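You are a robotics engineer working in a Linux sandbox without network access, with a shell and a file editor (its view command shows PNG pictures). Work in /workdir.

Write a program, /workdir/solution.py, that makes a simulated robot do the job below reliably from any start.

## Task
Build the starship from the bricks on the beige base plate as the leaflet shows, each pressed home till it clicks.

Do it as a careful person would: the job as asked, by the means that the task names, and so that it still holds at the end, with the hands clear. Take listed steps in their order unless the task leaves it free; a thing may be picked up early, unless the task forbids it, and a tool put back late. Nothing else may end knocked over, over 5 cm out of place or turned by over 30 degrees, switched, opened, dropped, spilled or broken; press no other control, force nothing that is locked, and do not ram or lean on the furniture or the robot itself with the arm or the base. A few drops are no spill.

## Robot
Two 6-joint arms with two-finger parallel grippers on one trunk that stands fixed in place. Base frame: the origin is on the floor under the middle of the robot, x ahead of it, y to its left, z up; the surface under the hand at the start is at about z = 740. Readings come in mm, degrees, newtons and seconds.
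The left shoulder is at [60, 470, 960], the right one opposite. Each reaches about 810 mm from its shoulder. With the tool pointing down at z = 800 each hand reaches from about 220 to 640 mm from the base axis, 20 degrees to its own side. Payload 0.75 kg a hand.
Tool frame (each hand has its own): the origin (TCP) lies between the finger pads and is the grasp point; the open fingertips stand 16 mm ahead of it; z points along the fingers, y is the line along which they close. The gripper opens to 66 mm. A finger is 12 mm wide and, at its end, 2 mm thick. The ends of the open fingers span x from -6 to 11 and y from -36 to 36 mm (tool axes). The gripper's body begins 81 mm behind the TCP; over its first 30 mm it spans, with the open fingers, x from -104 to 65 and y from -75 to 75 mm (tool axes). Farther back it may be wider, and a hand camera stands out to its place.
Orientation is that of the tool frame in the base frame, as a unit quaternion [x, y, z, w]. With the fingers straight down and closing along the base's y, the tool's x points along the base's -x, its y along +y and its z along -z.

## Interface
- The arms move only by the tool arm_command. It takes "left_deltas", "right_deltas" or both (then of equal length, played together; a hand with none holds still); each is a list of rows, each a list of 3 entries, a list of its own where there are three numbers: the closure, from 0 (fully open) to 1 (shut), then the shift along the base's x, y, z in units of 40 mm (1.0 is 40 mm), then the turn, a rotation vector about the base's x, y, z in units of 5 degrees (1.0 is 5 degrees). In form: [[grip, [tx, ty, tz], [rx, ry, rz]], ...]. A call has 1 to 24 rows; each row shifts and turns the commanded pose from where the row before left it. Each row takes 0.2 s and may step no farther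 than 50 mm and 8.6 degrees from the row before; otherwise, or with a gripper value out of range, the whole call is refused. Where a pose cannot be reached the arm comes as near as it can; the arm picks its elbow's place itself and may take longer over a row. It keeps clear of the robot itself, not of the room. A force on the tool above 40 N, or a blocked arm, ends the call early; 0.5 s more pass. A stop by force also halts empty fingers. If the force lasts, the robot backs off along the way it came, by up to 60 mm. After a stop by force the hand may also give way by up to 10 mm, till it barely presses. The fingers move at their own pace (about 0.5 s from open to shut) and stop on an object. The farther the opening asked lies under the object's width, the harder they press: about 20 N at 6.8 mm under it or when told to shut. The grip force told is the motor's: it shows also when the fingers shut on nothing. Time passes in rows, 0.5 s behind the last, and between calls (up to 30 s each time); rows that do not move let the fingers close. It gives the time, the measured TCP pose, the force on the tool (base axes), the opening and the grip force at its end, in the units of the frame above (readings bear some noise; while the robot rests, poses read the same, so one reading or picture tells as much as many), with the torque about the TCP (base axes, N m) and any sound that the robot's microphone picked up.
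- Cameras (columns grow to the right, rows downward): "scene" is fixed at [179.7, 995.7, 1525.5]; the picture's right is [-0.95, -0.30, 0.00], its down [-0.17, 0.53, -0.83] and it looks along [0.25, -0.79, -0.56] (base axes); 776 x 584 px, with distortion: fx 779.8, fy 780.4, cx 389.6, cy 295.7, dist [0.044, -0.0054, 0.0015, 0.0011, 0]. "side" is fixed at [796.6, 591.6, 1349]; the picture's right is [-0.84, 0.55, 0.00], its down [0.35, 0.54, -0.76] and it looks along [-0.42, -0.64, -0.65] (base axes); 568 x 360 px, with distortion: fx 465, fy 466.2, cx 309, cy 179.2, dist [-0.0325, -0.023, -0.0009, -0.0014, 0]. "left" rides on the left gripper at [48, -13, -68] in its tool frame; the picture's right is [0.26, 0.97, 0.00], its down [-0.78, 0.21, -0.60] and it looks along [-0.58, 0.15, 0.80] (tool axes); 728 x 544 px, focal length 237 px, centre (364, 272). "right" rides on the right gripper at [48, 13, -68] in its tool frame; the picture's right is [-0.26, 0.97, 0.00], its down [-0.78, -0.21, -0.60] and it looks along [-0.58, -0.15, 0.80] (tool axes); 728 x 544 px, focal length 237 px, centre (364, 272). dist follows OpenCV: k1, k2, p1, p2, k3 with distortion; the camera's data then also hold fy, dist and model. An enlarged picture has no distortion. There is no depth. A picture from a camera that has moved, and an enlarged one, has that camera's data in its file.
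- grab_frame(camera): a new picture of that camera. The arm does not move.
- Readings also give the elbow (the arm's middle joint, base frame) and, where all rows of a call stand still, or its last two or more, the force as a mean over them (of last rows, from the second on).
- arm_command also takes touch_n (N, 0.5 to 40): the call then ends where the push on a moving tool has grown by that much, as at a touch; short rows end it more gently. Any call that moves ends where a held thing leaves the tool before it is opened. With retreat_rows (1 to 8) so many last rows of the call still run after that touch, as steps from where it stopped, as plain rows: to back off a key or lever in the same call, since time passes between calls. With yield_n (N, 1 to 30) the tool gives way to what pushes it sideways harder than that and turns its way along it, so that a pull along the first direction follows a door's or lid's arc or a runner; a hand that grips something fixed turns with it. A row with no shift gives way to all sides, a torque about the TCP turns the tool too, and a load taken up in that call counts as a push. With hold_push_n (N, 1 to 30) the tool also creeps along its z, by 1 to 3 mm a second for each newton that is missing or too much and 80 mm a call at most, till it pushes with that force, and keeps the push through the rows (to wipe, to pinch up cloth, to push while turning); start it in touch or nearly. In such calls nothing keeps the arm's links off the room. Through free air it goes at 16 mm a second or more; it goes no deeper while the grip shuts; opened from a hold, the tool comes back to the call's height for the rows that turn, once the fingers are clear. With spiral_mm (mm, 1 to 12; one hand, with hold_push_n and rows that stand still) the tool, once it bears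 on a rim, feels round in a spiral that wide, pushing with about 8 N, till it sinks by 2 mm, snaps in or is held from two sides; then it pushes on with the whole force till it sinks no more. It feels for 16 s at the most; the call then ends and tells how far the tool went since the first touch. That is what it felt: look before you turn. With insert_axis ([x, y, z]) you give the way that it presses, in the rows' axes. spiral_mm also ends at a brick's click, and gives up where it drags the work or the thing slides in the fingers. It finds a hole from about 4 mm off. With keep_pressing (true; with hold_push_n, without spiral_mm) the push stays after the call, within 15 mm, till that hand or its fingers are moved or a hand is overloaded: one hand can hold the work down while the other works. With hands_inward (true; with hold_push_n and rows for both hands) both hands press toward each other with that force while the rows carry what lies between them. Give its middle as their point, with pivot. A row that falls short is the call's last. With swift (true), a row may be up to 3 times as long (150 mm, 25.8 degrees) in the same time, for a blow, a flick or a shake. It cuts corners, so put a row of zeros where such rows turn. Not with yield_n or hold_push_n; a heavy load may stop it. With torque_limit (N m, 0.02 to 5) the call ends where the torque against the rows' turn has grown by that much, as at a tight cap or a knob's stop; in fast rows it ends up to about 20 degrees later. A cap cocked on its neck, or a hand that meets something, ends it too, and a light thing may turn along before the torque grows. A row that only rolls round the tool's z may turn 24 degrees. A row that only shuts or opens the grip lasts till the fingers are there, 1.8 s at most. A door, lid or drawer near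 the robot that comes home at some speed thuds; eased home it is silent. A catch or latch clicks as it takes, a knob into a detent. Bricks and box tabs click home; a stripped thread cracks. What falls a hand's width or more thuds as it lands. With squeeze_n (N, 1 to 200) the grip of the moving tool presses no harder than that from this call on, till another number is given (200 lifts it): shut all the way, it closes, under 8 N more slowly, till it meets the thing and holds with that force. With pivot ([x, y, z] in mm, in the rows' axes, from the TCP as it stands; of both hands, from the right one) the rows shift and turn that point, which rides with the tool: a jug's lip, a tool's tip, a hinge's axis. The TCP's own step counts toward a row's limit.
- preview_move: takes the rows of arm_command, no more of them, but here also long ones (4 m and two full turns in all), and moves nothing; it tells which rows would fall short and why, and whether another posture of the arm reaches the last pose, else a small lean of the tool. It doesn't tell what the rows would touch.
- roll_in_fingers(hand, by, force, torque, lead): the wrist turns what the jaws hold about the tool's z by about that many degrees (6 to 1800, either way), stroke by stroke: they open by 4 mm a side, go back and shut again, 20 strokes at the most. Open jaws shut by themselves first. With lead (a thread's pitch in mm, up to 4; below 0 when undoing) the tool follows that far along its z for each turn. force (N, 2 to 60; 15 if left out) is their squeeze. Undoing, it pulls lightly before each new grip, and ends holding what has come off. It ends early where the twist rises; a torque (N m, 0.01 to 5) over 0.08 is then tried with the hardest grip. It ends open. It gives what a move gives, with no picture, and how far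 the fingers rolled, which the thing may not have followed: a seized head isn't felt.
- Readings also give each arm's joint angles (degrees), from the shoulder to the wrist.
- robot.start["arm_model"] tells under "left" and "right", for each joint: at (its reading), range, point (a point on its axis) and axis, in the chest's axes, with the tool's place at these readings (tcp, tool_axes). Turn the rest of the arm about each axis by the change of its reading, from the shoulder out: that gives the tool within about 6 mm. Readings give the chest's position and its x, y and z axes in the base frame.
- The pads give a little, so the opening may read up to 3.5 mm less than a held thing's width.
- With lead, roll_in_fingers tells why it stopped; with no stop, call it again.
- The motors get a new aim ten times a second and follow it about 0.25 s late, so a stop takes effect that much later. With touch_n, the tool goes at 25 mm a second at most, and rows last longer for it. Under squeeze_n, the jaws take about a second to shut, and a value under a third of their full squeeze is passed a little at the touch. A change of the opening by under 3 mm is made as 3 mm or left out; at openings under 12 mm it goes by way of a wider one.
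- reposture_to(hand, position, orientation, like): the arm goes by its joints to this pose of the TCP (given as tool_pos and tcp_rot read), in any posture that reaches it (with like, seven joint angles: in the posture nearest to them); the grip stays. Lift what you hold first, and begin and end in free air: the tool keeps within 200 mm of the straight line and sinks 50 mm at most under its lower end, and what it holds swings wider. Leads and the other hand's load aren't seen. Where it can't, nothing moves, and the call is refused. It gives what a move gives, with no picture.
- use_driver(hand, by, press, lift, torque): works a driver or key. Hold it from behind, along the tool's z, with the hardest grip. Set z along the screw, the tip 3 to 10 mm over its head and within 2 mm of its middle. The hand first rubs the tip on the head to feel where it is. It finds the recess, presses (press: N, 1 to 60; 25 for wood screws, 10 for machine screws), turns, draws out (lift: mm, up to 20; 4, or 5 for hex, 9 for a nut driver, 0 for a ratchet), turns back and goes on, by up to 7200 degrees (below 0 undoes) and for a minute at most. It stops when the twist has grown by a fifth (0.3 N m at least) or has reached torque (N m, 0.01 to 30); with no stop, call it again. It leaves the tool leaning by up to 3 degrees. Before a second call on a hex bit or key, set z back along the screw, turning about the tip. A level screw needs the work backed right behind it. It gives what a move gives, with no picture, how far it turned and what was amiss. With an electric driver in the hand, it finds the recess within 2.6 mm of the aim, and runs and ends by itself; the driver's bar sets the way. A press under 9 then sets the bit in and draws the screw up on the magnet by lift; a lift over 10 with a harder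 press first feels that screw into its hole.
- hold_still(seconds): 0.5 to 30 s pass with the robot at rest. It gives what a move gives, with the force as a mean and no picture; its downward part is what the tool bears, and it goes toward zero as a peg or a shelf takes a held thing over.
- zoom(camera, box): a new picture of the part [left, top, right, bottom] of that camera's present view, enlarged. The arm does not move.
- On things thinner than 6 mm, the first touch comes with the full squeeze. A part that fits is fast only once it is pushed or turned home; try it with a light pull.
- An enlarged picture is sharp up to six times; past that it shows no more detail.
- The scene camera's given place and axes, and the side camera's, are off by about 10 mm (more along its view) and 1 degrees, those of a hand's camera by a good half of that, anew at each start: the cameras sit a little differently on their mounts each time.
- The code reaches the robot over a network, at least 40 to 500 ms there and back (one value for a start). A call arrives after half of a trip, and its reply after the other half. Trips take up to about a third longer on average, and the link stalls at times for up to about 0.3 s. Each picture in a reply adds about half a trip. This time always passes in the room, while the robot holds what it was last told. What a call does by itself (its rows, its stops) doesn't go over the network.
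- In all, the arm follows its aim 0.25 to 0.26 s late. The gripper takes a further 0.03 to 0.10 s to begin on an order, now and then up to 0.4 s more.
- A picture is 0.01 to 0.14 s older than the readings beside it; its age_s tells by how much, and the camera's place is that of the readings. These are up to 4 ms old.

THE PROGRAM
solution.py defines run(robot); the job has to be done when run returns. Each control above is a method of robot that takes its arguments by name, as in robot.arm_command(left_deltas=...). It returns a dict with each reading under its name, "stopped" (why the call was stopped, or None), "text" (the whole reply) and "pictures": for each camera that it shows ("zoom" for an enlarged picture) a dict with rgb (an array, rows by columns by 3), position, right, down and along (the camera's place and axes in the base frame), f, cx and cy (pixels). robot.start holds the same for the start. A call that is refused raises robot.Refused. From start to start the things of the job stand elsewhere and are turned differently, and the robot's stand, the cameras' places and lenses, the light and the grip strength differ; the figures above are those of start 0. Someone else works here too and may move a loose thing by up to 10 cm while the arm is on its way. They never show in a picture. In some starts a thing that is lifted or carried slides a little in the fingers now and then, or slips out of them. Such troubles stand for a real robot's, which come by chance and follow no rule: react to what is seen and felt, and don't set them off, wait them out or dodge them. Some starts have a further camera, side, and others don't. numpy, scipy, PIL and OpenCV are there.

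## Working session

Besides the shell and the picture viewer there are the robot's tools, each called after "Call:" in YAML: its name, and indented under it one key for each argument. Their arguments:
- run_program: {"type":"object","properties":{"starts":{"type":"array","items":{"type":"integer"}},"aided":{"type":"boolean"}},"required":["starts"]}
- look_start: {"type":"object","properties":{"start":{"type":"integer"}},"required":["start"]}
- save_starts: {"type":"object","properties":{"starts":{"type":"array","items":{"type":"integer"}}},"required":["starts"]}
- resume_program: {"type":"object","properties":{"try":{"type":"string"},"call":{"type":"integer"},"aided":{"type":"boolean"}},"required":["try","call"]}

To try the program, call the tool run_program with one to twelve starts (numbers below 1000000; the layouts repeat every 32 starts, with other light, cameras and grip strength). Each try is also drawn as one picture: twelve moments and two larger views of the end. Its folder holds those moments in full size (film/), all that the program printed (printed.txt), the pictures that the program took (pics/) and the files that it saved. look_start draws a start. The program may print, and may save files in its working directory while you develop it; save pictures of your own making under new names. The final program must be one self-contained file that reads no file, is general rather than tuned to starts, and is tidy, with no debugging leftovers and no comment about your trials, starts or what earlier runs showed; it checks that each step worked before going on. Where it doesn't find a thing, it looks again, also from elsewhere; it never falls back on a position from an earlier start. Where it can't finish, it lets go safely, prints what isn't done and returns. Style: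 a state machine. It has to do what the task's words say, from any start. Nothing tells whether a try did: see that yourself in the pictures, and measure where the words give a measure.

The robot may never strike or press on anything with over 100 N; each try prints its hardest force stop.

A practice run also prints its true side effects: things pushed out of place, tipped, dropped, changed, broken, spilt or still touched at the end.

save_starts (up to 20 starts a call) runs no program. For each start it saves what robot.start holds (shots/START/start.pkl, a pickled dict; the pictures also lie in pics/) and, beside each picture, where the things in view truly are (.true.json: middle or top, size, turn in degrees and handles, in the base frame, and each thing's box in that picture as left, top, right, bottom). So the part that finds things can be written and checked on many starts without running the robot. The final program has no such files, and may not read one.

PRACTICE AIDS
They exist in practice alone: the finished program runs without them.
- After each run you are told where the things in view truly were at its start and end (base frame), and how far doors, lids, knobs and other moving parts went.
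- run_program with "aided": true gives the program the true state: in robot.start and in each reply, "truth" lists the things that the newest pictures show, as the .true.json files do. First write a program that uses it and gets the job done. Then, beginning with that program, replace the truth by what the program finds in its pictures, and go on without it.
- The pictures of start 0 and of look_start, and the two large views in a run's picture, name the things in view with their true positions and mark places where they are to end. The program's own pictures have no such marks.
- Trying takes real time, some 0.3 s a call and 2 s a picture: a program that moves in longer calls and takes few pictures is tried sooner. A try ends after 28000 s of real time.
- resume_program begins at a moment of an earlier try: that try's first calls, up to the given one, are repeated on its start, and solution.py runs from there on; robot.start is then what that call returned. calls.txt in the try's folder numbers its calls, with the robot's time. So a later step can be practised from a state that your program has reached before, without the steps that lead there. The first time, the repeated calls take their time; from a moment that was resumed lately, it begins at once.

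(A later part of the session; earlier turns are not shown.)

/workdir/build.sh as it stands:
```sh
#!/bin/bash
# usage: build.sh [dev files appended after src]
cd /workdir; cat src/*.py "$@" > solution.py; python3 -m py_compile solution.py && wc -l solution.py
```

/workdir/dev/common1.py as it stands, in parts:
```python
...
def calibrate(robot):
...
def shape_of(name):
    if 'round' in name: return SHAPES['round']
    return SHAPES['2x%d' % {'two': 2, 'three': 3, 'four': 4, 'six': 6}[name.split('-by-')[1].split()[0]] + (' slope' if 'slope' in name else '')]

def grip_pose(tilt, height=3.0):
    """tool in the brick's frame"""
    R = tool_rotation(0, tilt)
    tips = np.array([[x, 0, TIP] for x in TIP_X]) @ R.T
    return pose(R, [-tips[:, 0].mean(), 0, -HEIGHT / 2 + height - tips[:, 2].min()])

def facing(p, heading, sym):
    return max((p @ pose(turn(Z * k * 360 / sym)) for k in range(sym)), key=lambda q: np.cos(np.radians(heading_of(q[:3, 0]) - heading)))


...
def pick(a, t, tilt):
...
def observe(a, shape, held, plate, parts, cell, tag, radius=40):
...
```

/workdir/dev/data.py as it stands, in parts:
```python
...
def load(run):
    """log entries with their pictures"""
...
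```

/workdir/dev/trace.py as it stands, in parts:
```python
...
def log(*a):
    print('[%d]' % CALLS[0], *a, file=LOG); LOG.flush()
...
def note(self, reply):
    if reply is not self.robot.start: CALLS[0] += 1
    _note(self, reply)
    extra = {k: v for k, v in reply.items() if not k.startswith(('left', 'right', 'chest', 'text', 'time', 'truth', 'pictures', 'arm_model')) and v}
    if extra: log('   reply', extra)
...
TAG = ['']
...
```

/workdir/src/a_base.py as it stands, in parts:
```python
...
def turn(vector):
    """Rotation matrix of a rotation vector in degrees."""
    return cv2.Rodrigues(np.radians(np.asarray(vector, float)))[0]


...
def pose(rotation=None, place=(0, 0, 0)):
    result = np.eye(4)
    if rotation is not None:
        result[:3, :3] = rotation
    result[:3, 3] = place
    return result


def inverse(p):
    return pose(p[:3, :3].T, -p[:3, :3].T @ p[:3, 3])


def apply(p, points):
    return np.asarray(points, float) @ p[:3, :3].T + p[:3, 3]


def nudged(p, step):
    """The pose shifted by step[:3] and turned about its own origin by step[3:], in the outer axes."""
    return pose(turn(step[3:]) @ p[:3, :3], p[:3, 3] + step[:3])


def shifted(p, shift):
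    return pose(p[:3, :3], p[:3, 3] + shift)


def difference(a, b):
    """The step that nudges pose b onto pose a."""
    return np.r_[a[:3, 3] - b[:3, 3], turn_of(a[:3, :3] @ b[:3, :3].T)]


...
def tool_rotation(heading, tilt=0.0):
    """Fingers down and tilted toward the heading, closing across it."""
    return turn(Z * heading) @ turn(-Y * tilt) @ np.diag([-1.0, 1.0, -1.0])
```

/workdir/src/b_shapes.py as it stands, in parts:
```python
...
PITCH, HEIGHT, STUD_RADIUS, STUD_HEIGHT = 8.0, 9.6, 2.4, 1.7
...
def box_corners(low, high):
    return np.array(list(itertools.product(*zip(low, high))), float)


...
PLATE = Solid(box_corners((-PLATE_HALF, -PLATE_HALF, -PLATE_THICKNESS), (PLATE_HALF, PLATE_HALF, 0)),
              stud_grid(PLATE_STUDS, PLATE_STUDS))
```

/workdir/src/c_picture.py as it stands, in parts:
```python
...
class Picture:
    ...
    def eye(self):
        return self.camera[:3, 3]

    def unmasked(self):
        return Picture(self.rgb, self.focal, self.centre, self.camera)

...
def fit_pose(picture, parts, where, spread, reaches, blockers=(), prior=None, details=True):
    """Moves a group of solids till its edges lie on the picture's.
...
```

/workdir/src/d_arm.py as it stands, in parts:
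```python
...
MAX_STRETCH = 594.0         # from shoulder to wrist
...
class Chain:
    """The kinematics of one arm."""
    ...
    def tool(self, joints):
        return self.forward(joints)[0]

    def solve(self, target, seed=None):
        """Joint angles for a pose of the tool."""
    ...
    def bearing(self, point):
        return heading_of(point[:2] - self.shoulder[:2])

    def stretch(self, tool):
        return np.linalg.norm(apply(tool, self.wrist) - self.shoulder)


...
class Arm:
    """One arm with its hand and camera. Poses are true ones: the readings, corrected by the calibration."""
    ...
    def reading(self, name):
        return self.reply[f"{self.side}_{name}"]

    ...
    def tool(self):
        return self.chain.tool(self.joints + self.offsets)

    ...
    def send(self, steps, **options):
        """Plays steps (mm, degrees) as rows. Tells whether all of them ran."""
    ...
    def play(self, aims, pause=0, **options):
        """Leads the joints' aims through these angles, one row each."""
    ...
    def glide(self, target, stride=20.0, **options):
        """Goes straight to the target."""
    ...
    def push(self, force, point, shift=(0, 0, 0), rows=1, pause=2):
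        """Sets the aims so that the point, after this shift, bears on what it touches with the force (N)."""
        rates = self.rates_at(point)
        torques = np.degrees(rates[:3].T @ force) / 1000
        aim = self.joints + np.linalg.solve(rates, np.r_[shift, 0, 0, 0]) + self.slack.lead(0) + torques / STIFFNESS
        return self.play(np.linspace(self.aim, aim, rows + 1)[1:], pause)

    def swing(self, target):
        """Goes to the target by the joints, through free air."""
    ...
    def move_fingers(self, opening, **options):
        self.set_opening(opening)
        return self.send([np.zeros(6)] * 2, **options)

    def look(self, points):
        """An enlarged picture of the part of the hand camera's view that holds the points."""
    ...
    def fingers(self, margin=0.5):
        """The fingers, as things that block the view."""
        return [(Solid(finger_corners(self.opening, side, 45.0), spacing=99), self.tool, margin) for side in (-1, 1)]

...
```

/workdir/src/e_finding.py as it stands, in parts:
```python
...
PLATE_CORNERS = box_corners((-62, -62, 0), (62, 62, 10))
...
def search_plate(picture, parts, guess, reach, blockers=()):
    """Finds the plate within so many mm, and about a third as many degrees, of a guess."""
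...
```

```bash
cd /workdir; cut -c1-230 runs/018_start0/log.txt | head -30; cat > dev/an9.py <<'EOF'
import pickle,numpy as np,glob,sys
np.set_printoptions(precision=2,suppress=True,linewidth=220)
for f in sorted(glob.glob('runs/%s_*/cyc.pkl'%sys.argv[1])):
    o=pickle.load(open(f,'rb')); print(f)
    for pi in range(3):
        N=[r for r in o if r[0]=='n' and r[1]==pi]; D=[r for r in o if r[0]=='d' and r[1]==pi]
        e=np.array([r[3]-r[2] for r in N]); d=np.array([r[2][:2]-r[4][-1] for r in D])
        print(pi,'nudges',len(N),'mean',e.mean(0).round(3),'sd',e.std(0).round(3),'drop mean',d.mean(0),'sd',d.std(0),'final rms',np.sqrt(np.mean([r[2][:2]**2 for r in D],0)))
EOF
python3 dev/an9.py 018
```

```text
[3] hover [ 0.4  -0.06  2.4 ] [ 0.09  0.   -0.22] slack [-0.06 -1.06 -0.27 -0.03  0.02  0.06  0.11  0.86  0.45  0.12  0.2   0.11]
[12]    1.80,-0.33 0.15,-0.34 1.61,-0.38 0.59,-0.39 0.31,-0.34 0.11,-0.43 0.46,0.45 0.52,0.17 0.47,-0.25 => [ 0.93 -0.78] dz -5.5 [-0.08  0.65  0.01  0.04  0.12  0.17]
[14] hover [ 1.01 -0.42  1.29] [-0.06 -0.27 -0.31] slack [ 0.06 -1.06 -0.39 -0.09  0.21  0.06  0.1   0.78  0.49  0.21  0.25  0.08]
[23]    0.76,-1.98 1.01,0.28 0.75,-0.31 -0.19,0.17 1.48,-0.01 0.79,0.25 1.05,0.15 -0.56,-0.08 0.05,0.41 => [1.38 0.33] dz -5.2 [-0.01  0.43  0.37 -0.01 -0.13  0.1 ]
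[25] hover [-0.9  -0.8  -1.29] [-0.07 -0.05 -0.1 ] slack [ 0.05 -1.12 -0.35 -0.05  0.01  0.02  0.12  0.77  0.49  0.19  0.2   0.08]
[32]    1.10,1.55 -0.17,0.37 1.03,0.17 -0.21,-0.24 0.06,0.30 0.48,-0.05 0.10,-0.08 => [0.78 0.11] dz -5.8 [ 0.03  0.63  0.13 -0.02  0.02  0.02]
[34] hover [ 1.19 -0.27 -0.8 ] [ 0.03 -0.07 -0.07] slack [ 0.09 -1.39 -0.41 -0.15  0.19  0.08  0.11  0.86  0.52  0.18  0.21  0.07]
[43]    0.91,0.75 0.06,-0.15 0.83,-0.32 1.17,1.10 0.30,0.54 1.22,0.07 0.87,0.62 0.94,-0.11 1.28,-0.04 => [ 0.96 -0.06] dz -0.9 [ 0.02  0.1   0.02 -0.06 -0.11  0.19]
[45] hover [-0.88 -0.23 -1.58] [0.11 0.14 0.07] slack [ 0.02 -1.12 -0.52 -0.13  0.4   0.07  0.13  0.86  0.53  0.18  0.2   0.09]
[54]    0.39,1.14 0.16,-0.75 1.28,0.32 -0.08,0.25 -0.40,-0.01 0.38,0.18 -0.02,-0.17 0.65,0.15 -0.01,-0.39 => [0.22 1.43] dz -3.1 [ 0.1   0.23  0.26  0.3  -0.29  0.08]
[56] hover [-2.    0.21 -1.08] [0.09 0.32 0.01] slack [ 0.01 -1.06 -0.68 -0.    0.47 -0.04  0.13  0.85  0.44  0.16  0.21  0.09]
[65]    2.67,-0.68 0.76,0.64 1.12,-0.13 0.95,1.06 -0.60,-0.06 0.23,0.10 0.68,-0.30 0.31,-0.22 0.29,-0.14 => [1.42 0.85] dz -4.6 [ 0.03  0.43  0.23  0.23  0.   -0.05]
[67] hover [-0.86 -0.23 -1.29] [0.16 0.11 0.3 ] slack [-0.07 -0.98 -0.77 -0.11  0.51 -0.09  0.14  0.86  0.41  0.15  0.23  0.11]
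[69]    2.72,-0.53 -0.10,0.05 => [ 0.57 -0.04] dz -4.9 [-0.    0.55  0.06 -0.02  0.1   0.05]
[72] hover [ 1.4  -0.19  2.  ] [-0.14 -0.2  -0.15] slack [-0.07 -1.18 -0.85  0.09  0.41 -0.11  0.15  0.86  0.43  0.15  0.23  0.1 ]
[81]    2.08,-0.18 1.51,-1.18 0.20,0.17 0.51,-0.20 0.24,-0.07 -0.90,-0.49 0.14,0.10 -0.67,-0.32 0.42,0.15 => [-1.07  0.05] dz -5.6 [-0.03  0.5   0.17  0.08 -0.6  -0.1 ]
[83] hover [-1.45 -0.06 -1.79] [0.2  0.16 0.17] slack [-0.05 -1.37 -0.7   0.01  0.15  0.    0.15  0.87  0.42  0.15  0.22  0.11]
[92]    1.57,0.88 -1.20,-0.28 -0.49,-0.12 -0.17,-0.31 0.59,0.16 -0.67,-0.14 0.50,0.25 -1.18,-0.51 -0.13,0.16 => [-1.16  0.37] dz -4.7 [-0.02  0.46  0.06  0.12 -0.35 -0.18]
[94] hover [-0.24 -0.51 -2.29] [0.26 0.28 0.16] slack [-0.03 -1.14 -0.87  0.04  0.27  0.09  0.15  0.89  0.44  0.15  0.2   0.11]
[103]    0.62,-0.57 -0.52,0.31 -0.99,-0.33 -0.26,-0.41 -0.34,-0.02 -0.77,0.30 -0.15,0.30 0.62,-1.09 -1.09,0.11 => [-1.76  0.15] dz -6.4 [-0.01  0.7  -0.08  0.04 -0.11 -0.12]
[105] hover [-1.41 -0.7  -2.39] [ 0.21  0.24 -0.24] slack [ 0.07 -1.38 -0.64  0.06  0.23  0.06  0.14  0.91  0.45  0.14  0.2   0.11]
[114]    0.68,-1.78 -0.62,-0.08 -0.42,0.08 0.46,0.15 -1.39,-0.13 -1.99,0.43 -1.35,0.57 -0.86,-0.68 -1.00,0.11 => [-0.94  0.34] dz -3.9 [-0.01  0.33  0.14  0.1  -0.15 -0.03]
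[116] hover [-0.99 -0.02 -5.19] [0.18 0.25 0.03] slack [ 0.02 -1.57 -0.54  0.11  0.1  -0.    0.15  0.95  0.45  0.14  0.22  0.12]
[125]    0.92,0.69 -0.15,-0.01 -0.87,0.06 -0.91,-0.25 0.47,0.13 -1.04,0.08 -0.85,-0.17 -0.44,0.21 0.48,-0.08 => [0.36 0.27] dz -4.1 [ 0.01  0.48 -0.12  0.06  0.09  0.09]
[127] hover [-1.52 -0.55 -4.19] [ 0.16  0.11 -0.06] slack [ 0.03 -1.5  -0.46  0.07  0.27 -0.01  0.15  0.95  0.42  0.14  0.24  0.12]
[136]    1.36,0.02 -0.48,0.23 -0.15,-0.06 1.32,-0.82 0.22,0.78 0.19,-0.49 1.42,0.30 2.25,-0.03 0.30,-0.08 => [-0.04 -0.18] dz -4.3 [-0.01  0.35  0.19  0.   -0.29 -0.11]
[138] hover [-0.85 -0.87 -1.89] [ 0.22  0.33 -0.16] slack [ 0.04 -1.54 -0.42 -0.03  0.37  0.01  0.15  0.97  0.44  0.14  0.24  0.13]
[145]    0.92,2.09 -0.71,-0.05 -0.79,-0.45 1.40,0.07 -0.37,0.08 0.71,-0.03 -0.08,0.10 => [0.76 0.5 ] dz -1.6 [ 0.04 -0.02  0.36  0.   -0.17 -0.12]
[148] hover [1.23 1.12 2.83] [-0.26 -0.28 -0.11] slack [ 0.03 -1.2  -0.45 -0.09  0.22  0.    0.15  0.97  0.44  0.14  0.23  0.13]
[157]    0.88,0.69 1.66,-1.23 0.99,0.19 1.29,0.05 2.12,-0.01 0.83,-0.10 1.13,-0.01 1.48,0.17 1.18,-0.26 => [0.14 0.2 ] dz -3.9 [-0.03  0.41 -0.05  0.26 -0.25  0.01]
runs/018_start0/cyc.pkl
0 nudges 47 mean [ 0.01 -0.02  0.13 -0.   -0.04  0.04] sd [0.03 0.02 0.16 0.1  0.19 0.11] drop mean [0.6  0.32] sd [0.51 0.74] final rms [0.98 0.71]
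1 nudges 54 mean [-0.01 -0.01 -0.07  0.02  0.03 -0.04] sd [0.04 0.03 0.25 0.1  0.23 0.11] drop mean [-0.4   0.15] sd [0.71 0.19] final rms [1.01 0.3 ]
2 nudges 46 mean [ 0.   -0.01  0.01 -0.01  0.07  0.03] sd [0.02 0.03 0.28 0.15 0.28 0.13] drop mean [0.   0.22] sd [0.75 0.52] final rms [0.61 0.45]
runs/018_start6/cyc.pkl
0 nudges 49 mean [-0.   -0.02  0.01  0.01  0.02 -0.  ] sd [0.02 0.02 0.05 0.08 0.13 0.09] drop mean [-0.4   0.44] sd [0.44 0.17] final rms [0.61 0.6 ]
1 nudges 49 mean [ 0.   -0.02  0.02  0.01  0.02 -0.03] sd [0.01 0.03 0.15 0.1  0.19 0.07] drop mean [0.02 0.02] sd [0.78 0.08] final rms [0.69 0.19]
2 nudges 46 mean [-0.   -0.02  0.07 -0.01 -0.02 -0.01] sd [0.01 0.02 0.13 0.12 0.25 0.07] drop mean [ 0.32 -0.2 ] sd [0.53 0.46] final rms [0.67 0.42]
```

```bash
cd /workdir; python3 - <<'EOF'
import pickle,numpy as np
np.set_printoptions(precision=2,suppress=True,linewidth=200)
o=pickle.load(open('runs/018_start6/cyc.pkl','rb'))
for r in [r for r in o if r[1]==1][:34]:
    if r[0]=='n': print(' '.join('%4d'%round(v*100) for v in r[2][3:5]),'|',' '.join('%4d'%round(v*100) for v in r[3]))
    else: print('drop      |',' '.join('%4d'%round(v*100) for v in r[3]))
D=pickle.load(open('runs/013_start6/ident.pkl','rb'))
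for tag in ('s4','s3','s2'):
    L=[d for d in D if d[0]==tag][:26]; q=np.array([d[2] for d in L]); print(tag)
    print((np.diff(q,axis=0).T*100).round().astype(int))
EOF
```

```text
   8  -56 |    2    0   -6   -5  -21    2
   7  -29 |    0    1  -24   -5    8    2
  11  -11 |    1   -1  -24   27   15  -22
 -19    0 |   -1    4  -33  -21   32    5
   3    5 |    2    0  -32   -5   25    3
   0   15 |   -2   -3  -27   -3   18   -8
   8   27 |    0    0  -12    6   25    0
   0   16 |    2    0  -21   -5    5    2
drop      |   -3   39   -1   10   20   -3
 -23  -42 |    3   -2    3  -15  -60    3
 -16   15 |    1   -2    4  -23   -8  -13
   4   18 |   -2   -3   -3    8   46    3
   3  -24 |   -2    0    3   19  -16  -14
 -11  -11 |    0    0   -4  -17    6   -1
   7  -12 |    2   -6    9   23  -47   -9
 -23   24 |   -1    3    3  -16   10  -15
  -5   11 |    1   -7   11  -15   21    3
drop      |   -2   18    5    5  -34   -3
  17  -16 |    2   -5    2   22  -17  -21
 -12    0 |   -3    4   -2  -17    1    1
  14    0 |    2   -3    9   15    9   -6
  -7  -18 |    1   -3   17    3  -56    7
 -10   18 |    0    1    5  -27   30    2
  16  -17 |    0   -1   -1   27  -27  -11
 -10   11 |    1   -3   26  -18   21  -14
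   6  -39 |   -1    1   16    1  -35    3
drop      |   -1   27    8    0  -19   -1
  52  -17 |   -1   -7    1   42  -10   -4
  13   -8 |   -1    2    3   34  -21   -8
 -19   10 |   -2   -3   37  -23  -10   -1
   9  -21 |    2   -4    0   30  -12   -6
 -27   -9 |   -2   -4    1  -41   18   -5
  20  -28 |    2    3   -5   21  -14   -3
  -7   -9 |    1   -3    5  -16  -12    3
s4
[[  0  -1   0   0   0  -1   0   0   0   3  -1   0  -2  -2   0  -1   0   1 -44   1  -1   1  -1  -1  -3]
 [  1   1  16   2   1   1   2  12   9   2   2   1   0  23   0   2   0  -1   2   3   1   1   0   2  19]
 [ -4  -1 -30  -5  -4  -1  -5 -30 -21   1  -6  -2  -1 -28  -2  -4  -2   1  -4  -7  -1  -1  -1 -20 -16]
 [  0   0  13   0   0   0   0  16   0   1   0   0   4  16   0   0   0  -2  69  -1   0   0   0  15  -1]
 [  1  -1  57   3   1  -1   3  55  10  -1   5  -1   0  49   0   3   0  -4  27   5  -1   0   0  60   1]
 [  0   0  20 -10   0   0   0 -13   0   1   0   0  -2  -9   0   0   0   1 -59  28   0   0   0   5  -1]]
s3
[[  0   1   0   0   0 -21  -1   0  -1   0   0  -3   0 -24   1  -1   0  -4   1  -1  -1   0   0  -1   1]
 [ -3   3  -1  -4  -2  -3  -1  -3  -2  -2  -2  -3  -1  -2  -3  -2  -1 -16  -2  -2  -3  -4  -3   0  -3]
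 [  3  -1   0   5   1  15  -1   3   1   1   0   2   0  15   2   1   2  49   3   1   3   2   3  10   3]
 [  0   0   0   0   0  58   1   0   0   0   0   9   0  63   0   0   0   3   0   0   7   0   0   0  -1]
 [  0  -2   1  -2  -1 -33   4  -3   1  -1   1 -10   1 -33  -1   1   1 -81  -1   1  -4  -2   0 -10  -2]
 [  0   0   0   0   0 -10 -13   0   0   0   0  -9   0 -51   0   0   0   2   0   0 -18   0   0   0   1]]
s2
[[  0   0   0  -1   0   1  -1   1  -1  -1   0  -2   1  -1   0   3   0   1  -1  -1  -1  -1   1   0   0]
 [ -2 -16   0  -2  -3   0  -3  -3  -2  -6  -1  -3  -4   1  -1  -5   0  -6  -2   3  -2   0  -4  -4  -1]
 [-13   1  -6  -4  -1  -2  -1  -5  -2   2  -6  -5  -1  -2  -4  -2  -6   5  -5  -6  -2  -5  -5   0   2]
 [  0   5   0  -2   2   0   3   0   0   2   0  -1  -2   0   0   1   0   0   0   0   0   2   0   0   0]
 [ 11   0   6   2  12  -3  -2   6   1  23   5   1  -2  -1   2   9   5   5   5   1   1  15   2   9  -2]
 [  0   5   0   0   0   0  -1   0   0  -1   0  -1   1  -1   0   1   0   0   0  -1   0  -1   0   0   0]]
```

```bash
cd /workdir; cat > dev/exp10.py <<'EOF'

def aim_at(a, aim):
    a.aim = aim; T = a.chain.tool(aim)
    a.note(a.robot.reposture_to(hand=a.side, position=T[:3, 3].tolist(), orientation=Rotation.from_matrix(T[:3, :3]).as_quat().tolist(), like=np.insert(aim, 2, 0.0).tolist()))

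def run(robot):
    a = Arm(robot, 'right'); E = np.eye(6)
    a.swing(pose(tool_rotation(20, 8), [430, -130, 860])); a.note(robot.hold_still(seconds=20))
    told = pose(Rotation.from_quat(a.reading('tcp_rot')).as_matrix(), a.reading('tool_pos'))
    log('model', difference(told, a.chain.tool(np.array(a.reading('joint angles'))[Chain.MOVING])))
    for j, small in ((4, .06), (3, .06), (0, .03), (2, .08), (5, .06)):
        for sgn in (1, -1):
            Q = [a.joints.copy()]; t0 = a.reply['time']
            for k in range(16):
                aim_at(a, a.aim + E[j] * small * sgn); Q.append(a.joints.copy())
            log(j, sgn, a.reply['time'] - t0, a.reply['text'][:100].replace('\n', ' '), '\n', (np.diff(Q, axis=0).T * 100).round().astype(int))
EOF
./build.sh dev/trace.py dev/exp10.py
```

```text
925 solution.py
```

Call:
run_program:
  starts: [6]
  aided: true

```text
start 6: the program ran to its end; ended at 145 s after 162 calls; force stops 0; side effects: none; picture: runs/019_start6/film.png
truly, at the start (base frame, mm): beige base plate middle [462.0, -41.0, 751.0], turned -88.0 degrees; dark grey two-by-four brick middle [351.0, 30.0, 755.0], turned 168.0 degrees; dark grey two-by-four brick middle [304.0, -25.0, 746.0], turned 137.0 degrees; white two-by-three sloped brick middle [282.0, -96.0, 746.0], turned -95.0 degrees; white two-by-four brick middle [429.0, -128.0, 755.0], turned 148.0 degrees; white two-by-four brick middle [577.0, -314.0, 755.0], turned 68.0 degrees; red two-by-two sloped brick middle [429.0, 124.0, 755.0], turned -92.0 degrees; red two-by-two sloped brick middle [569.0, -98.0, 755.0], turned 144.0 degrees; grey two-by-six brick middle [500.0, -217.0, 755.0], turned 46.0 degrees; grey two-by-six brick middle [488.0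, 145.0, 755.0], turned 2.0 degrees; black two-by-two brick middle [427.0, 171.0, 755.0], turned -90.0 degrees; white two-by-three brick middle [425.0, -338.0, 755.0], turned -131.0 degrees; white two-by-two sloped brick middle [297.0, 237.0, 746.0], turned -52.0 degrees; black round brick middle [446.0, -421.0, 746.0], turned 35.0 degrees; black round brick middle [480.0, 188.0, 755.0], turned 95.0 degrees; red two-by-four brick middle [515.0, 318.0, 746.0], turned -69.0 degrees
truly, at the end (base frame, mm): beige base plate middle [462.0, -41.0, 751.0], turned -88.0 degrees; dark grey two-by-four brick middle [351.0, 30.0, 755.0], turned 168.0 degrees; dark grey two-by-four brick middle [304.0, -25.0, 746.0], turned 137.0 degrees; white two-by-three sloped brick middle [282.0, -96.0, 746.0], turned -95.0 degrees; white two-by-four brick middle [429.0, -128.0, 755.0], turned 148.0 degrees; white two-by-four brick middle [577.0, -314.0, 755.0], turned 68.0 degrees; red two-by-two sloped brick middle [429.0, 124.0, 755.0], turned -92.0 degrees; red two-by-two sloped brick middle [569.0, -98.0, 755.0], turned 144.0 degrees; grey two-by-six brick middle [500.0, -217.0, 755.0], turned 46.0 degrees; grey two-by-six brick middle [488.0, 145.0, 755.0], turned 2.0 degrees; black two-by-two brick middle [427.0, 171.0, 755.0], turned -90.0 degrees; white two-by-three brick middle [425.0, -338.0, 755.0], turned -131.0 degrees; white two-by-two sloped brick middle [297.0, 237.0, 746.0], turned -52.0 degrees; black round brick middle [446.0, -421.0, 746.0], turned 35.0 degrees; black round brick middle [480.0, 188.0, 755.0], turned 95.0 degrees; red two-by-four brick middle [515.0, 318.0, 746.0], turned -69.0 degrees
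```

```bash
cd /workdir; cat runs/019_start6/log.txt
```

```text
[2] model [ 0.16 -0.11  0.11 -0.07  0.06  0.01]
[18] 4 1 12.200000000000003 time: 34.1 left_tool_pos: [333.8, 115.7, 977.9] left_tcp_rot: [0.003, 1.0, 0.009, -0.004] left_force 
 [[ 0  0  0  0  0  1  1  0  1  1 -1  1  1  0  0  1]
 [ 0  0  1  0  1 -1 -4  3  1  1  2  1 -1  1 -1  2]
 [ 0  0  0  0  0  1  3 -6 -4 -1 -3 -1  1  0  1 -1]
 [ 0  0  0  0  0  0 -3  0 -5  0  0  0  0  0 -2 -4]
 [ 0  0 -1  0 -1  0 58  4  4  0  1  0  0 -1  0  1]
 [ 0  0  0  0  0  0  1  0  2  0  0  0  0  0 -5  1]]
[34] 4 -1 12.299999999999997 time: 46.4 left_tool_pos: [333.8, 115.7, 977.8] left_tcp_rot: [0.003, 1.0, 0.009, -0.004] left_force 
 [[  1  -1   0   1   0   0   0   0   1  -4   1   2   0   0   0   0]
 [  0  -1   1  -1   1   1   0   0   1   1   2   0   0   0   0   1]
 [  1   1   0   1   0  -2   0   0  -1   3  -1   1   0   0   0  -2]
 [  0   0   0   0   0   0   0   0   0   3  -4  -4   0   0   0   0]
 [  0   0  -1   0  -1  -1   0   0   0 -50   2   0   0   0   0  -1]
 [  0   0   0   0   0   0   0   0   0  -1  12   2   0   0   0   0]]
[50] 3 1 12.399999999999999 time: 58.8 left_tool_pos: [333.7, 115.7, 977.8] left_tcp_rot: [0.003, 1.0, 0.009, -0.004] left_force 
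 [[  0   1   3   1  -6   0   0   0   0   0   0  -1   1   0   3   0]
 [  0   2   0   2   2   0   0   1   0   0   1   0  -1   0   1   0]
 [  0  -3  -1  -4  -4   0   0   0   0   0   0   0   4   0   2   0]
 [  0   0  -1   0  52   0   0   0   0   0   0   2   0   0  36   0]
 [  0   1   0   3 -11   0   0  -1   0   0  -1   0  -4   0  -1   0]
 [  0   0   2   0 -36   0   0   0   0   0   0   5   0   0  10   0]]
[66] 3 -1 12.200000000000003 time: 71.0 left_tool_pos: [333.7, 115.6, 977.7] left_tcp_rot: [0.003, 1.0, 0.009, -0.004] left_force 
 [[  0  -2   0  -2  -1   1   3   1  -1   0   0   1  -1   0  -4   1]
 [  1   0   0  -1  -1   3  -5   1   1   0   0   2   1   0   2  -1]
 [  0  -1   0   3   1  -4   5  -5  -1   0   0  -4  -1   0   1   1]
 [  0   6   0   5   0 -10 -29  -4   0   0   0   0   0   0 -42   0]
 [ -1   1   0  -6   0 -34  27   8   0   0   0   3   0   0 -16   0]
 [  0  -2   0  -2   0   2  18   1   0   0   0   0   0   0  -7   0]]
[82] 0 1 12.299999999999997 time: 83.3 left_tool_pos: [333.7, 115.6, 977.7] left_tcp_rot: [0.003, 1.0, 0.009, -0.004] left_force 
 [[ -1   0   1  -2   0   1   0   1   1  18  -1   1   0   0   1  20]
 [ -1   0  -1   1   0  -1   0   1   2   0   2  -1   0   0   1  -2]
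 [  4   0   1   0   0   1   0  -1  -3   1  -2   1   0   0  -1  -2]
 [  0   0   0   5   0   0   0  -4   0   0   2   0   0   0   0  -1]
 [ -4   0   0  -1   0   0   0   2   1   1   2   0   0   0   0   2]
 [  0   0   0  -2   0   0   0 -32   0   3  -1   0   0   0   0   9]]
[98] 0 -1 12.299999999999997 time: 95.6 left_tool_pos: [333.7, 115.6, 977.7] left_tcp_rot: [0.003, 1.0, 0.009, -0.004] left_force 
 [[ 1  0  0 -1  1  0 -6  0  0 -7 -1 -7 -1 -1  0  0]
 [ 0  0  1  0 -1  0  0  1  0  0 -1  0  4 -1  0  0]
 [ 0  0  0  1  1  0  0  0  0  2  1  0 -5  1  0  0]
 [ 0  0  0  0  0  0 -2  0  0  2  0  2  0  0  0  0]
 [ 0  0 -1  0  0  0  0 -1  0  0  0  0  7  0  0  0]
 [ 1  0  0  0  0  0 -2  0  0 -9  0 -9 15  0  0  0]]
[114] 2 1 12.200000000000003 time: 107.8 left_tool_pos: [333.7, 115.6, 977.7] left_tcp_rot: [0.003, 1.0, 0.009, -0.004] left_forc 
 [[ -3  -1  -1   0   0  -1   1   0  -1   0   1   0  -2  -1  -1  -1]
 [  0  -1   0   1  -1   0  -2  -1   1  -2   0   1  -3   1   0   2]
 [  0   1   0   2  30  18   3   1  11   5   5   5  28   1   2  22]
 [ -1   0   0   0   0   0 -26  -3   4   0   7   0   2   2  -3   1]
 [  0   0  -6   0 -14 -20  13   0   6  -3  28 -10 -19  -1   0  -8]
 [ -1   0   0   0   7   0  12  -6   5   0   9  -5  -1  -1  -5  -5]]
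[130] 2 -1 12.299999999999997 time: 120.1 left_tool_pos: [333.6, 115.6, 977.6] left_tcp_rot: [0.003, 1.0, 0.009, -0.004] left_forc 
 [[  0   0  -1   0  -2   0   0   2   0   1  -1   0  -2   0  -1   0]
 [  1  -1   0  -1  -2   2   0  -2  -1   2   0   2   1   4   0   0]
 [  0   1   0   0  -1 -19  -2 -37  -9  -2  -1  -5  -6 -18  -3  -2]
 [  0  -2   2   3   4  -4   0   2  -3  -5   0   0   9  10   0   0]
 [ -1   0   0  10   1  27   0  29   1  -7   0   3   3 -13   0   0]
 [  0   6  -6  -1  -2   0   0  -1   1   2   0   0  -3   3   0   0]]
[146] 5 1 12.300000000000011 time: 132.4 left_tool_pos: [333.6, 115.6, 977.6] left_tcp_rot: [0.003, 1.0, 0.009, -0.004] left_forc 
 [[ -1   0   1   0   0   0  -1   1   1   0  -2   1  -1   1  -1   0]
 [  1   0  -5   0   2   0   0  -1   2   0   0   0   0   1   1   0]
 [ -4  -2  -1  -2  -5  -2  -1   0  -4   0  -1   1  -1  -1  -1   0]
 [  0   0 -12   0   0   0   0  -3   0   0  -4  -2   0   0   0   0]
 [  4   0   0   0   3   0   0  -3   3   0  -2  -3   0   0   0   0]
 [  0   0  45   0   0   0   0   1   0   0  60   1   0   0   0   0]]
[162] 5 -1 12.299999999999983 time: 144.7 left_tool_pos: [333.6, 115.6, 977.6] left_tcp_rot: [0.003, 1.0, 0.009, -0.004] left_forc 
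 [[  1   1   0   1   1   0   1   0   0  -2   1  -1   0   0   0  -1]
 [  1  -2   0   0   0   0   1   0   0   1   0  -1   1  -2   1   1]
 [ -1   5   0  -1   0   1  -1   0   0  -2   1   1   0   4  -3  -1]
 [  0  -5   0   0  -2  -3   0   0   0   3   0   0   0   7   0   0]
 [  0  -4   0   0   0  -3   0   0   0 -19   0   0  -1   1   6   0]
 [  0   2   0   0  -5   1   0   0   0 -17   0   0   0 -61   0   0]]
```

```bash
cd /workdir; cat > dev/exp11.py <<'EOF'


def carry(a, shift, stride=2.0, pause=1):
    n = max(1, round(np.linalg.norm(shift) / stride))
    a.aim = a.chain.solve(shifted(a.chain.tool(a.aim), shift), a.aim)
    return a.send([np.r_[shift, 0, 0, 0] / n] * n + [np.zeros(6)] * pause)

def rub(a, point, shift, yaw, amp, beats=6):
    T0 = a.chain.tool(a.aim) @ pose(None, point); aims = [a.aim]
    angles = [0.8, 1, -0.6, -1] * (beats - 1) + [0.3, 0]
    for k, s in enumerate(angles):
        part = min(1, (k + 1) / 8)
        aims.append(a.chain.solve(nudged(T0, np.r_[part * shift, 0, 0, amp * s + part * yaw]) @ pose(None, -point), aims[-1]))
    return a.play(np.array(aims[1:]))

class Lost(Exception): pass
LAST = {}
def watch(a, shape, held, plate, parts, cell, tag):
    TAG[0] = 'place'
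    p = a.look(np.vstack([apply(plate @ cell, box_corners([-40, -40, -5], [25, 40, -5])), apply(a.tool @ held, shape.corners * 1.2)]))
    h = fit_pose(p.unmasked(), [(shape, np.eye(4))], a.tool @ held, [3] * 3 + [4] * 3, [2, 1.2, .8, .5, .4, .3], a.fingers())
    new = inverse(a.tool) @ h.pose; block = [(shape, h.pose, 1.0)]
    for d in ([0, 0, 0], [2.5, 0, 0], [-2.5, 0, 0], [0, 2.5, 0], [0, -2.5, 0]):
        f = fit_pose(p, parts, shifted(plate, d), [5] * 3 + [3] * 3, [2, 1.2, .8, .5, .4], block)
        if f.share > .55: break
    else: f = search_plate(p, parts, plate, 12, block)
    p.meta.update(shape=shape.form + str(shape.length), fit=h.pose, plate=f.pose, cell=cell, what=tag)
    rel = inverse(f.pose) @ h.pose; ref = [0, 0, -HEIGHT / 2]; off = apply(rel, ref) - apply(cell, ref)
    RT = turn(-Z * a.chain.bearing(plate[:3, 3])); spot = apply(cell, ref); at = apply(h.pose, ref)
    log('  %-6s %.2f %.2f' % (tag, h.share, f.share), 'slip %.1f' % np.linalg.norm(difference(new, held)[:3]), 'hand', (RT @ (at - LAST.get('at', at)))[:2], 'pl', (RT @ (apply(f.pose, spot) - apply(plate, spot)))[:2], '%.1f' % difference(f.pose, plate)[5],
        'off', RT @ f.pose[:3, :3] @ off, 'rot', difference(rel, cell)[3:].round(1), 'Fz', a.reading('force')[2])
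    LAST['at'] = at
    if min(f.share, h.share) < 0.4: raise Lost
    return new, f.pose, np.r_[f.pose[:3, :3] @ off, difference(rel, cell)[3:]]

def experiment(robot):
    arms, plate = calibrate(robot)
    a = min(arms, key=lambda a: np.linalg.norm(plate[:3, 3] - a.chain.shoulder))
    plate = facing(plate, a.chain.bearing(plate[:3, 3]), 4)
    parts = [(PLATE, np.eye(4))]
    todo = [t for t in a.reply['truth'] if 'base' not in t['name'] and t['tilt'] == 0]
    cells = [(24, -32), (24, 0), (24, 32), (-24, -32), (-24, 0), (-24, 32)]
    n = 0; done = set()
    for t in todo:
        if n >= 4: break
        shape = shape_of(t['name']); spot = np.array(t['centre'], float)
        if shape.length == 6 or t['name'] in done: continue
        cell = pose(None, (cells[n][0] + 4 * (shape.length % 2), cells[n][1], HEIGHT / 2))
        b = facing(pose(turn(Z * t['yaw']), spot), a.chain.bearing(spot), max(2, shape.symmetry))
        tilts = [k for k in range(0, 30, 5) if max(a.chain.stretch(w @ grip_pose(k)) for w in (b, plate @ cell)) < MAX_STRETCH - 12]
        if not tilts or spot[0] > 580: continue
        amp = (4, 2.5, 6, 4)[n]
        log('==== tilt', tilts[0], 'amp', amp); got = pick(a, t, tilts[0])
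        if got is None: a.glide(shifted(a.tool, [0, 0, 60])); continue
        shape, held = got; n += 1; done.add(t['name'])
        if held[0, 0] > 0: cell = cell @ pose(turn(Z * 180))
        goal = lambda lift: plate @ shifted(cell, [0, 0, 1.7 + lift]) @ inverse(held)
        a.swing(goal(90)); a.glide(goal(40))
        held, plate = observe(a, shape, held, plate, parts, cell, 'high', 65)
        point = apply(held, [0, 0, -HEIGHT / 2]); seated = False
        try:
            a.glide(goal(12), stride=6, pause=1)
            held, plate, off = watch(a, shape, held, plate, parts, cell, 'hover')
            a.glide(goal(-2.5), stride=3, pause=1, learn=False)
            held, plate, off = watch(a, shape, held, plate, parts, cell, 'LAND')
            for attempt in range(12):
                if np.linalg.norm(off[:2]) < 0.35 and attempt: break
                rub(a, point, np.r_[-off[:2], -1.5 * (off[2] > 2.2)], -off[5], amp)
                held, plate, off = watch(a, shape, held, plate, parts, cell, 'rub')
            for F in (12, 18, 24, 30, 34):
                if np.linalg.norm(off[:2]) > 0.9: break
                a.push([0, 0, -F], point); click = 'click' in a.reply['text']
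                old = held
                held, plate, off = watch(a, shape, held, plate, parts, cell, 'push%d' % F)
                if click or np.linalg.norm(difference(old, held)[:3]) > 1: break
        except Lost: log('LOST')
        where = a.tool @ held
        a.push([0, 0, 0], point); a.move_fingers(26)
        a.glide(shifted(a.tool, [0, 0, 40]), learn=False)
        TAG[0] = 'after'; p = a.look(apply(plate, PLATE_CORNERS))
        f = fit_pose(p, [(shape, np.eye(4))], where, [3] * 3 + [4] * 3, [2, 1.2, .8, .5, .4, .3])
        g = search_plate(p, parts, plate, 16, [(shape, f.pose, 1.0)]); plate = g.pose
        p.meta.update(shape=shape.form + str(shape.length), fit=f.pose, plate=plate)
        log('  after %.2f %.2f' % (f.share, g.share), difference(inverse(plate) @ f.pose, cell))
        parts.append((shape, inverse(plate) @ f.pose))
        a.send([[0, 0, 30, 0, 0, 0]] * 2)
        if g.share < 0.45: break
EOF
./build.sh dev/trace.py dev/common1.py dev/exp11.py
```

```text
1098 solution.py
```

Call:
run_program:
  starts: [0,6]
  aided: true

```text
start 0: the program ran to its end; ended at 296 s after 184 calls; force stops 0; side effects: none; picture: runs/020_start0/film.png
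truly, at the start (base frame, mm): beige base plate middle [450.0, 104.0, 751.0], turned 63.0 degrees; dark grey two-by-four brick middle [354.0, -260.0, 755.0], turned -74.0 degrees; dark grey two-by-four brick middle [499.0, -225.0, 755.0], turned 4.0 degrees; white two-by-three sloped brick middle [582.0, -1.0, 755.0], turned -33.0 degrees; white two-by-four brick middle [325.0, 52.0, 751.0], turned 133.0 degrees; white two-by-four brick middle [303.0, -51.0, 746.0], turned 133.0 degrees; red two-by-two sloped brick middle [432.0, 213.0, 755.0], turned 6.0 degrees; red two-by-two sloped brick middle [335.0, -333.0, 746.0], turned 66.0 degrees; grey two-by-six brick middle [548.0, -109.0, 755.0], turned -44.0 degrees; grey two-by-six brick middle [483.0, 220.0, 755.0], turned 87.0 degrees; black two-by-two brick middle [427.0, 271.0, 755.0], turned -90.0 degrees; white two-by-three brick middle [283.0, -154.0, 746.0], turned 157.0 degrees; white two-by-two sloped brick middle [472.0, -32.0, 755.0], turned 172.0 degrees; black round brick middle [468.0, -151.0, 755.0], turned 102.0 degrees; black round brick middle [458.0, 268.0, 755.0], turned 19.0 degrees; red two-by-four brick middle [304.0, 151.0, 746.0], turned -113.0 degrees
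truly, at the end (base frame, mm): beige base plate middle [459.0, 96.0, 751.0], turned 56.0 degrees; dark grey two-by-four brick middle [354.0, -263.0, 754.0], turned -73.0 degrees; dark grey two-by-four brick middle [499.0, -225.0, 755.0], turned 4.0 degrees; white two-by-three sloped brick middle [582.0, -1.0, 755.0], turned -33.0 degrees; white two-by-four brick middle [325.0, 52.0, 751.0], turned 133.0 degrees; white two-by-four brick middle [454.0, 60.0, 758.0], turned 146.0 degrees; red two-by-two sloped brick middle [479.0, 83.0, 758.0], turned -34.0 degrees; red two-by-two sloped brick middle [335.0, -333.0, 746.0], turned 66.0 degrees; grey two-by-six brick middle [548.0, -109.0, 755.0], turned -44.0 degrees; grey two-by-six brick middle [483.0, 220.0, 755.0], turned 87.0 degrees; black two-by-two brick middle [496.0, 109.0, 758.0], turned -33.0 degrees; white two-by-three brick middle [283.0, -154.0, 746.0], turned 157.0 degrees; white two-by-two sloped brick middle [472.0, -32.0, 755.0], turned 172.0 degrees; black round brick middle [468.0, -151.0, 755.0], turned 102.0 degrees; black round brick middle [421.0, 83.0, 758.0], turned 146.0 degrees; red two-by-four brick middle [304.0, 151.0, 746.0], turned -113.0 degrees

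start 6: the program ran to its end; ended at 301 s after 197 calls; force stops 0; side effects: none; picture: runs/020_start6/film.png
truly, at the start (base frame, mm): beige base plate middle [462.0, -41.0, 751.0], turned -88.0 degrees; dark grey two-by-four brick middle [351.0, 30.0, 755.0], turned 168.0 degrees; dark grey two-by-four brick middle [304.0, -25.0, 746.0], turned 137.0 degrees; white two-by-three sloped brick middle [282.0, -96.0, 746.0], turned -95.0 degrees; white two-by-four brick middle [429.0, -128.0, 755.0], turned 148.0 degrees; white two-by-four brick middle [577.0, -314.0, 755.0], turned 68.0 degrees; red two-by-two sloped brick middle [429.0, 124.0, 755.0], turned -92.0 degrees; red two-by-two sloped brick middle [569.0, -98.0, 755.0], turned 144.0 degrees; grey two-by-six brick middle [500.0, -217.0, 755.0], turned 46.0 degrees; grey two-by-six brick middle [488.0, 145.0, 755.0], turned 2.0 degrees; black two-by-two brick middle [427.0, 171.0, 755.0], turned -90.0 degrees; white two-by-three brick middle [425.0, -338.0, 755.0], turned -131.0 degrees; white two-by-two sloped brick middle [297.0, 237.0, 746.0], turned -52.0 degrees; black round brick middle [446.0, -421.0, 746.0], turned 35.0 degrees; black round brick middle [480.0, 188.0, 755.0], turned 95.0 degrees; red two-by-four brick middle [515.0, 318.0, 746.0], turned -69.0 degrees
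truly, at the end (base frame, mm): beige base plate middle [372.0, -60.0, 751.0], turned -108.0 degrees; dark grey two-by-four brick middle [401.0, -101.0, 760.0], turned 171.0 degrees; dark grey two-by-four brick middle [302.0, -25.0, 746.0], turned 136.0 degrees; white two-by-three sloped brick middle [406.0, -65.0, 759.0], turned 162.0 degrees; white two-by-four brick middle [405.0, -37.0, 758.0], turned 162.0 degrees; white two-by-four brick middle [577.0, -314.0, 755.0], turned 68.0 degrees; red two-by-two sloped brick middle [429.0, 124.0, 755.0], turned -92.0 degrees; red two-by-two sloped brick middle [569.0, -98.0, 755.0], turned 144.0 degrees; grey two-by-six brick middle [500.0, -217.0, 755.0], turned 46.0 degrees; grey two-by-six brick middle [488.0, 145.0, 755.0], turned 2.0 degrees; black two-by-two brick middle [427.0, 172.0, 755.0], turned -90.0 degrees; white two-by-three brick middle [343.0, -84.0, 758.0], turned 162.0 degrees; white two-by-two sloped brick middle [297.0, 237.0, 746.0], turned -52.0 degrees; black round brick middle [446.0, -421.0, 746.0], turned 35.0 degrees; black round brick middle [480.0, 188.0, 755.0], turned 95.0 degrees; red two-by-four brick middle [515.0, 318.0, 746.0], turned -69.0 degrees
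```

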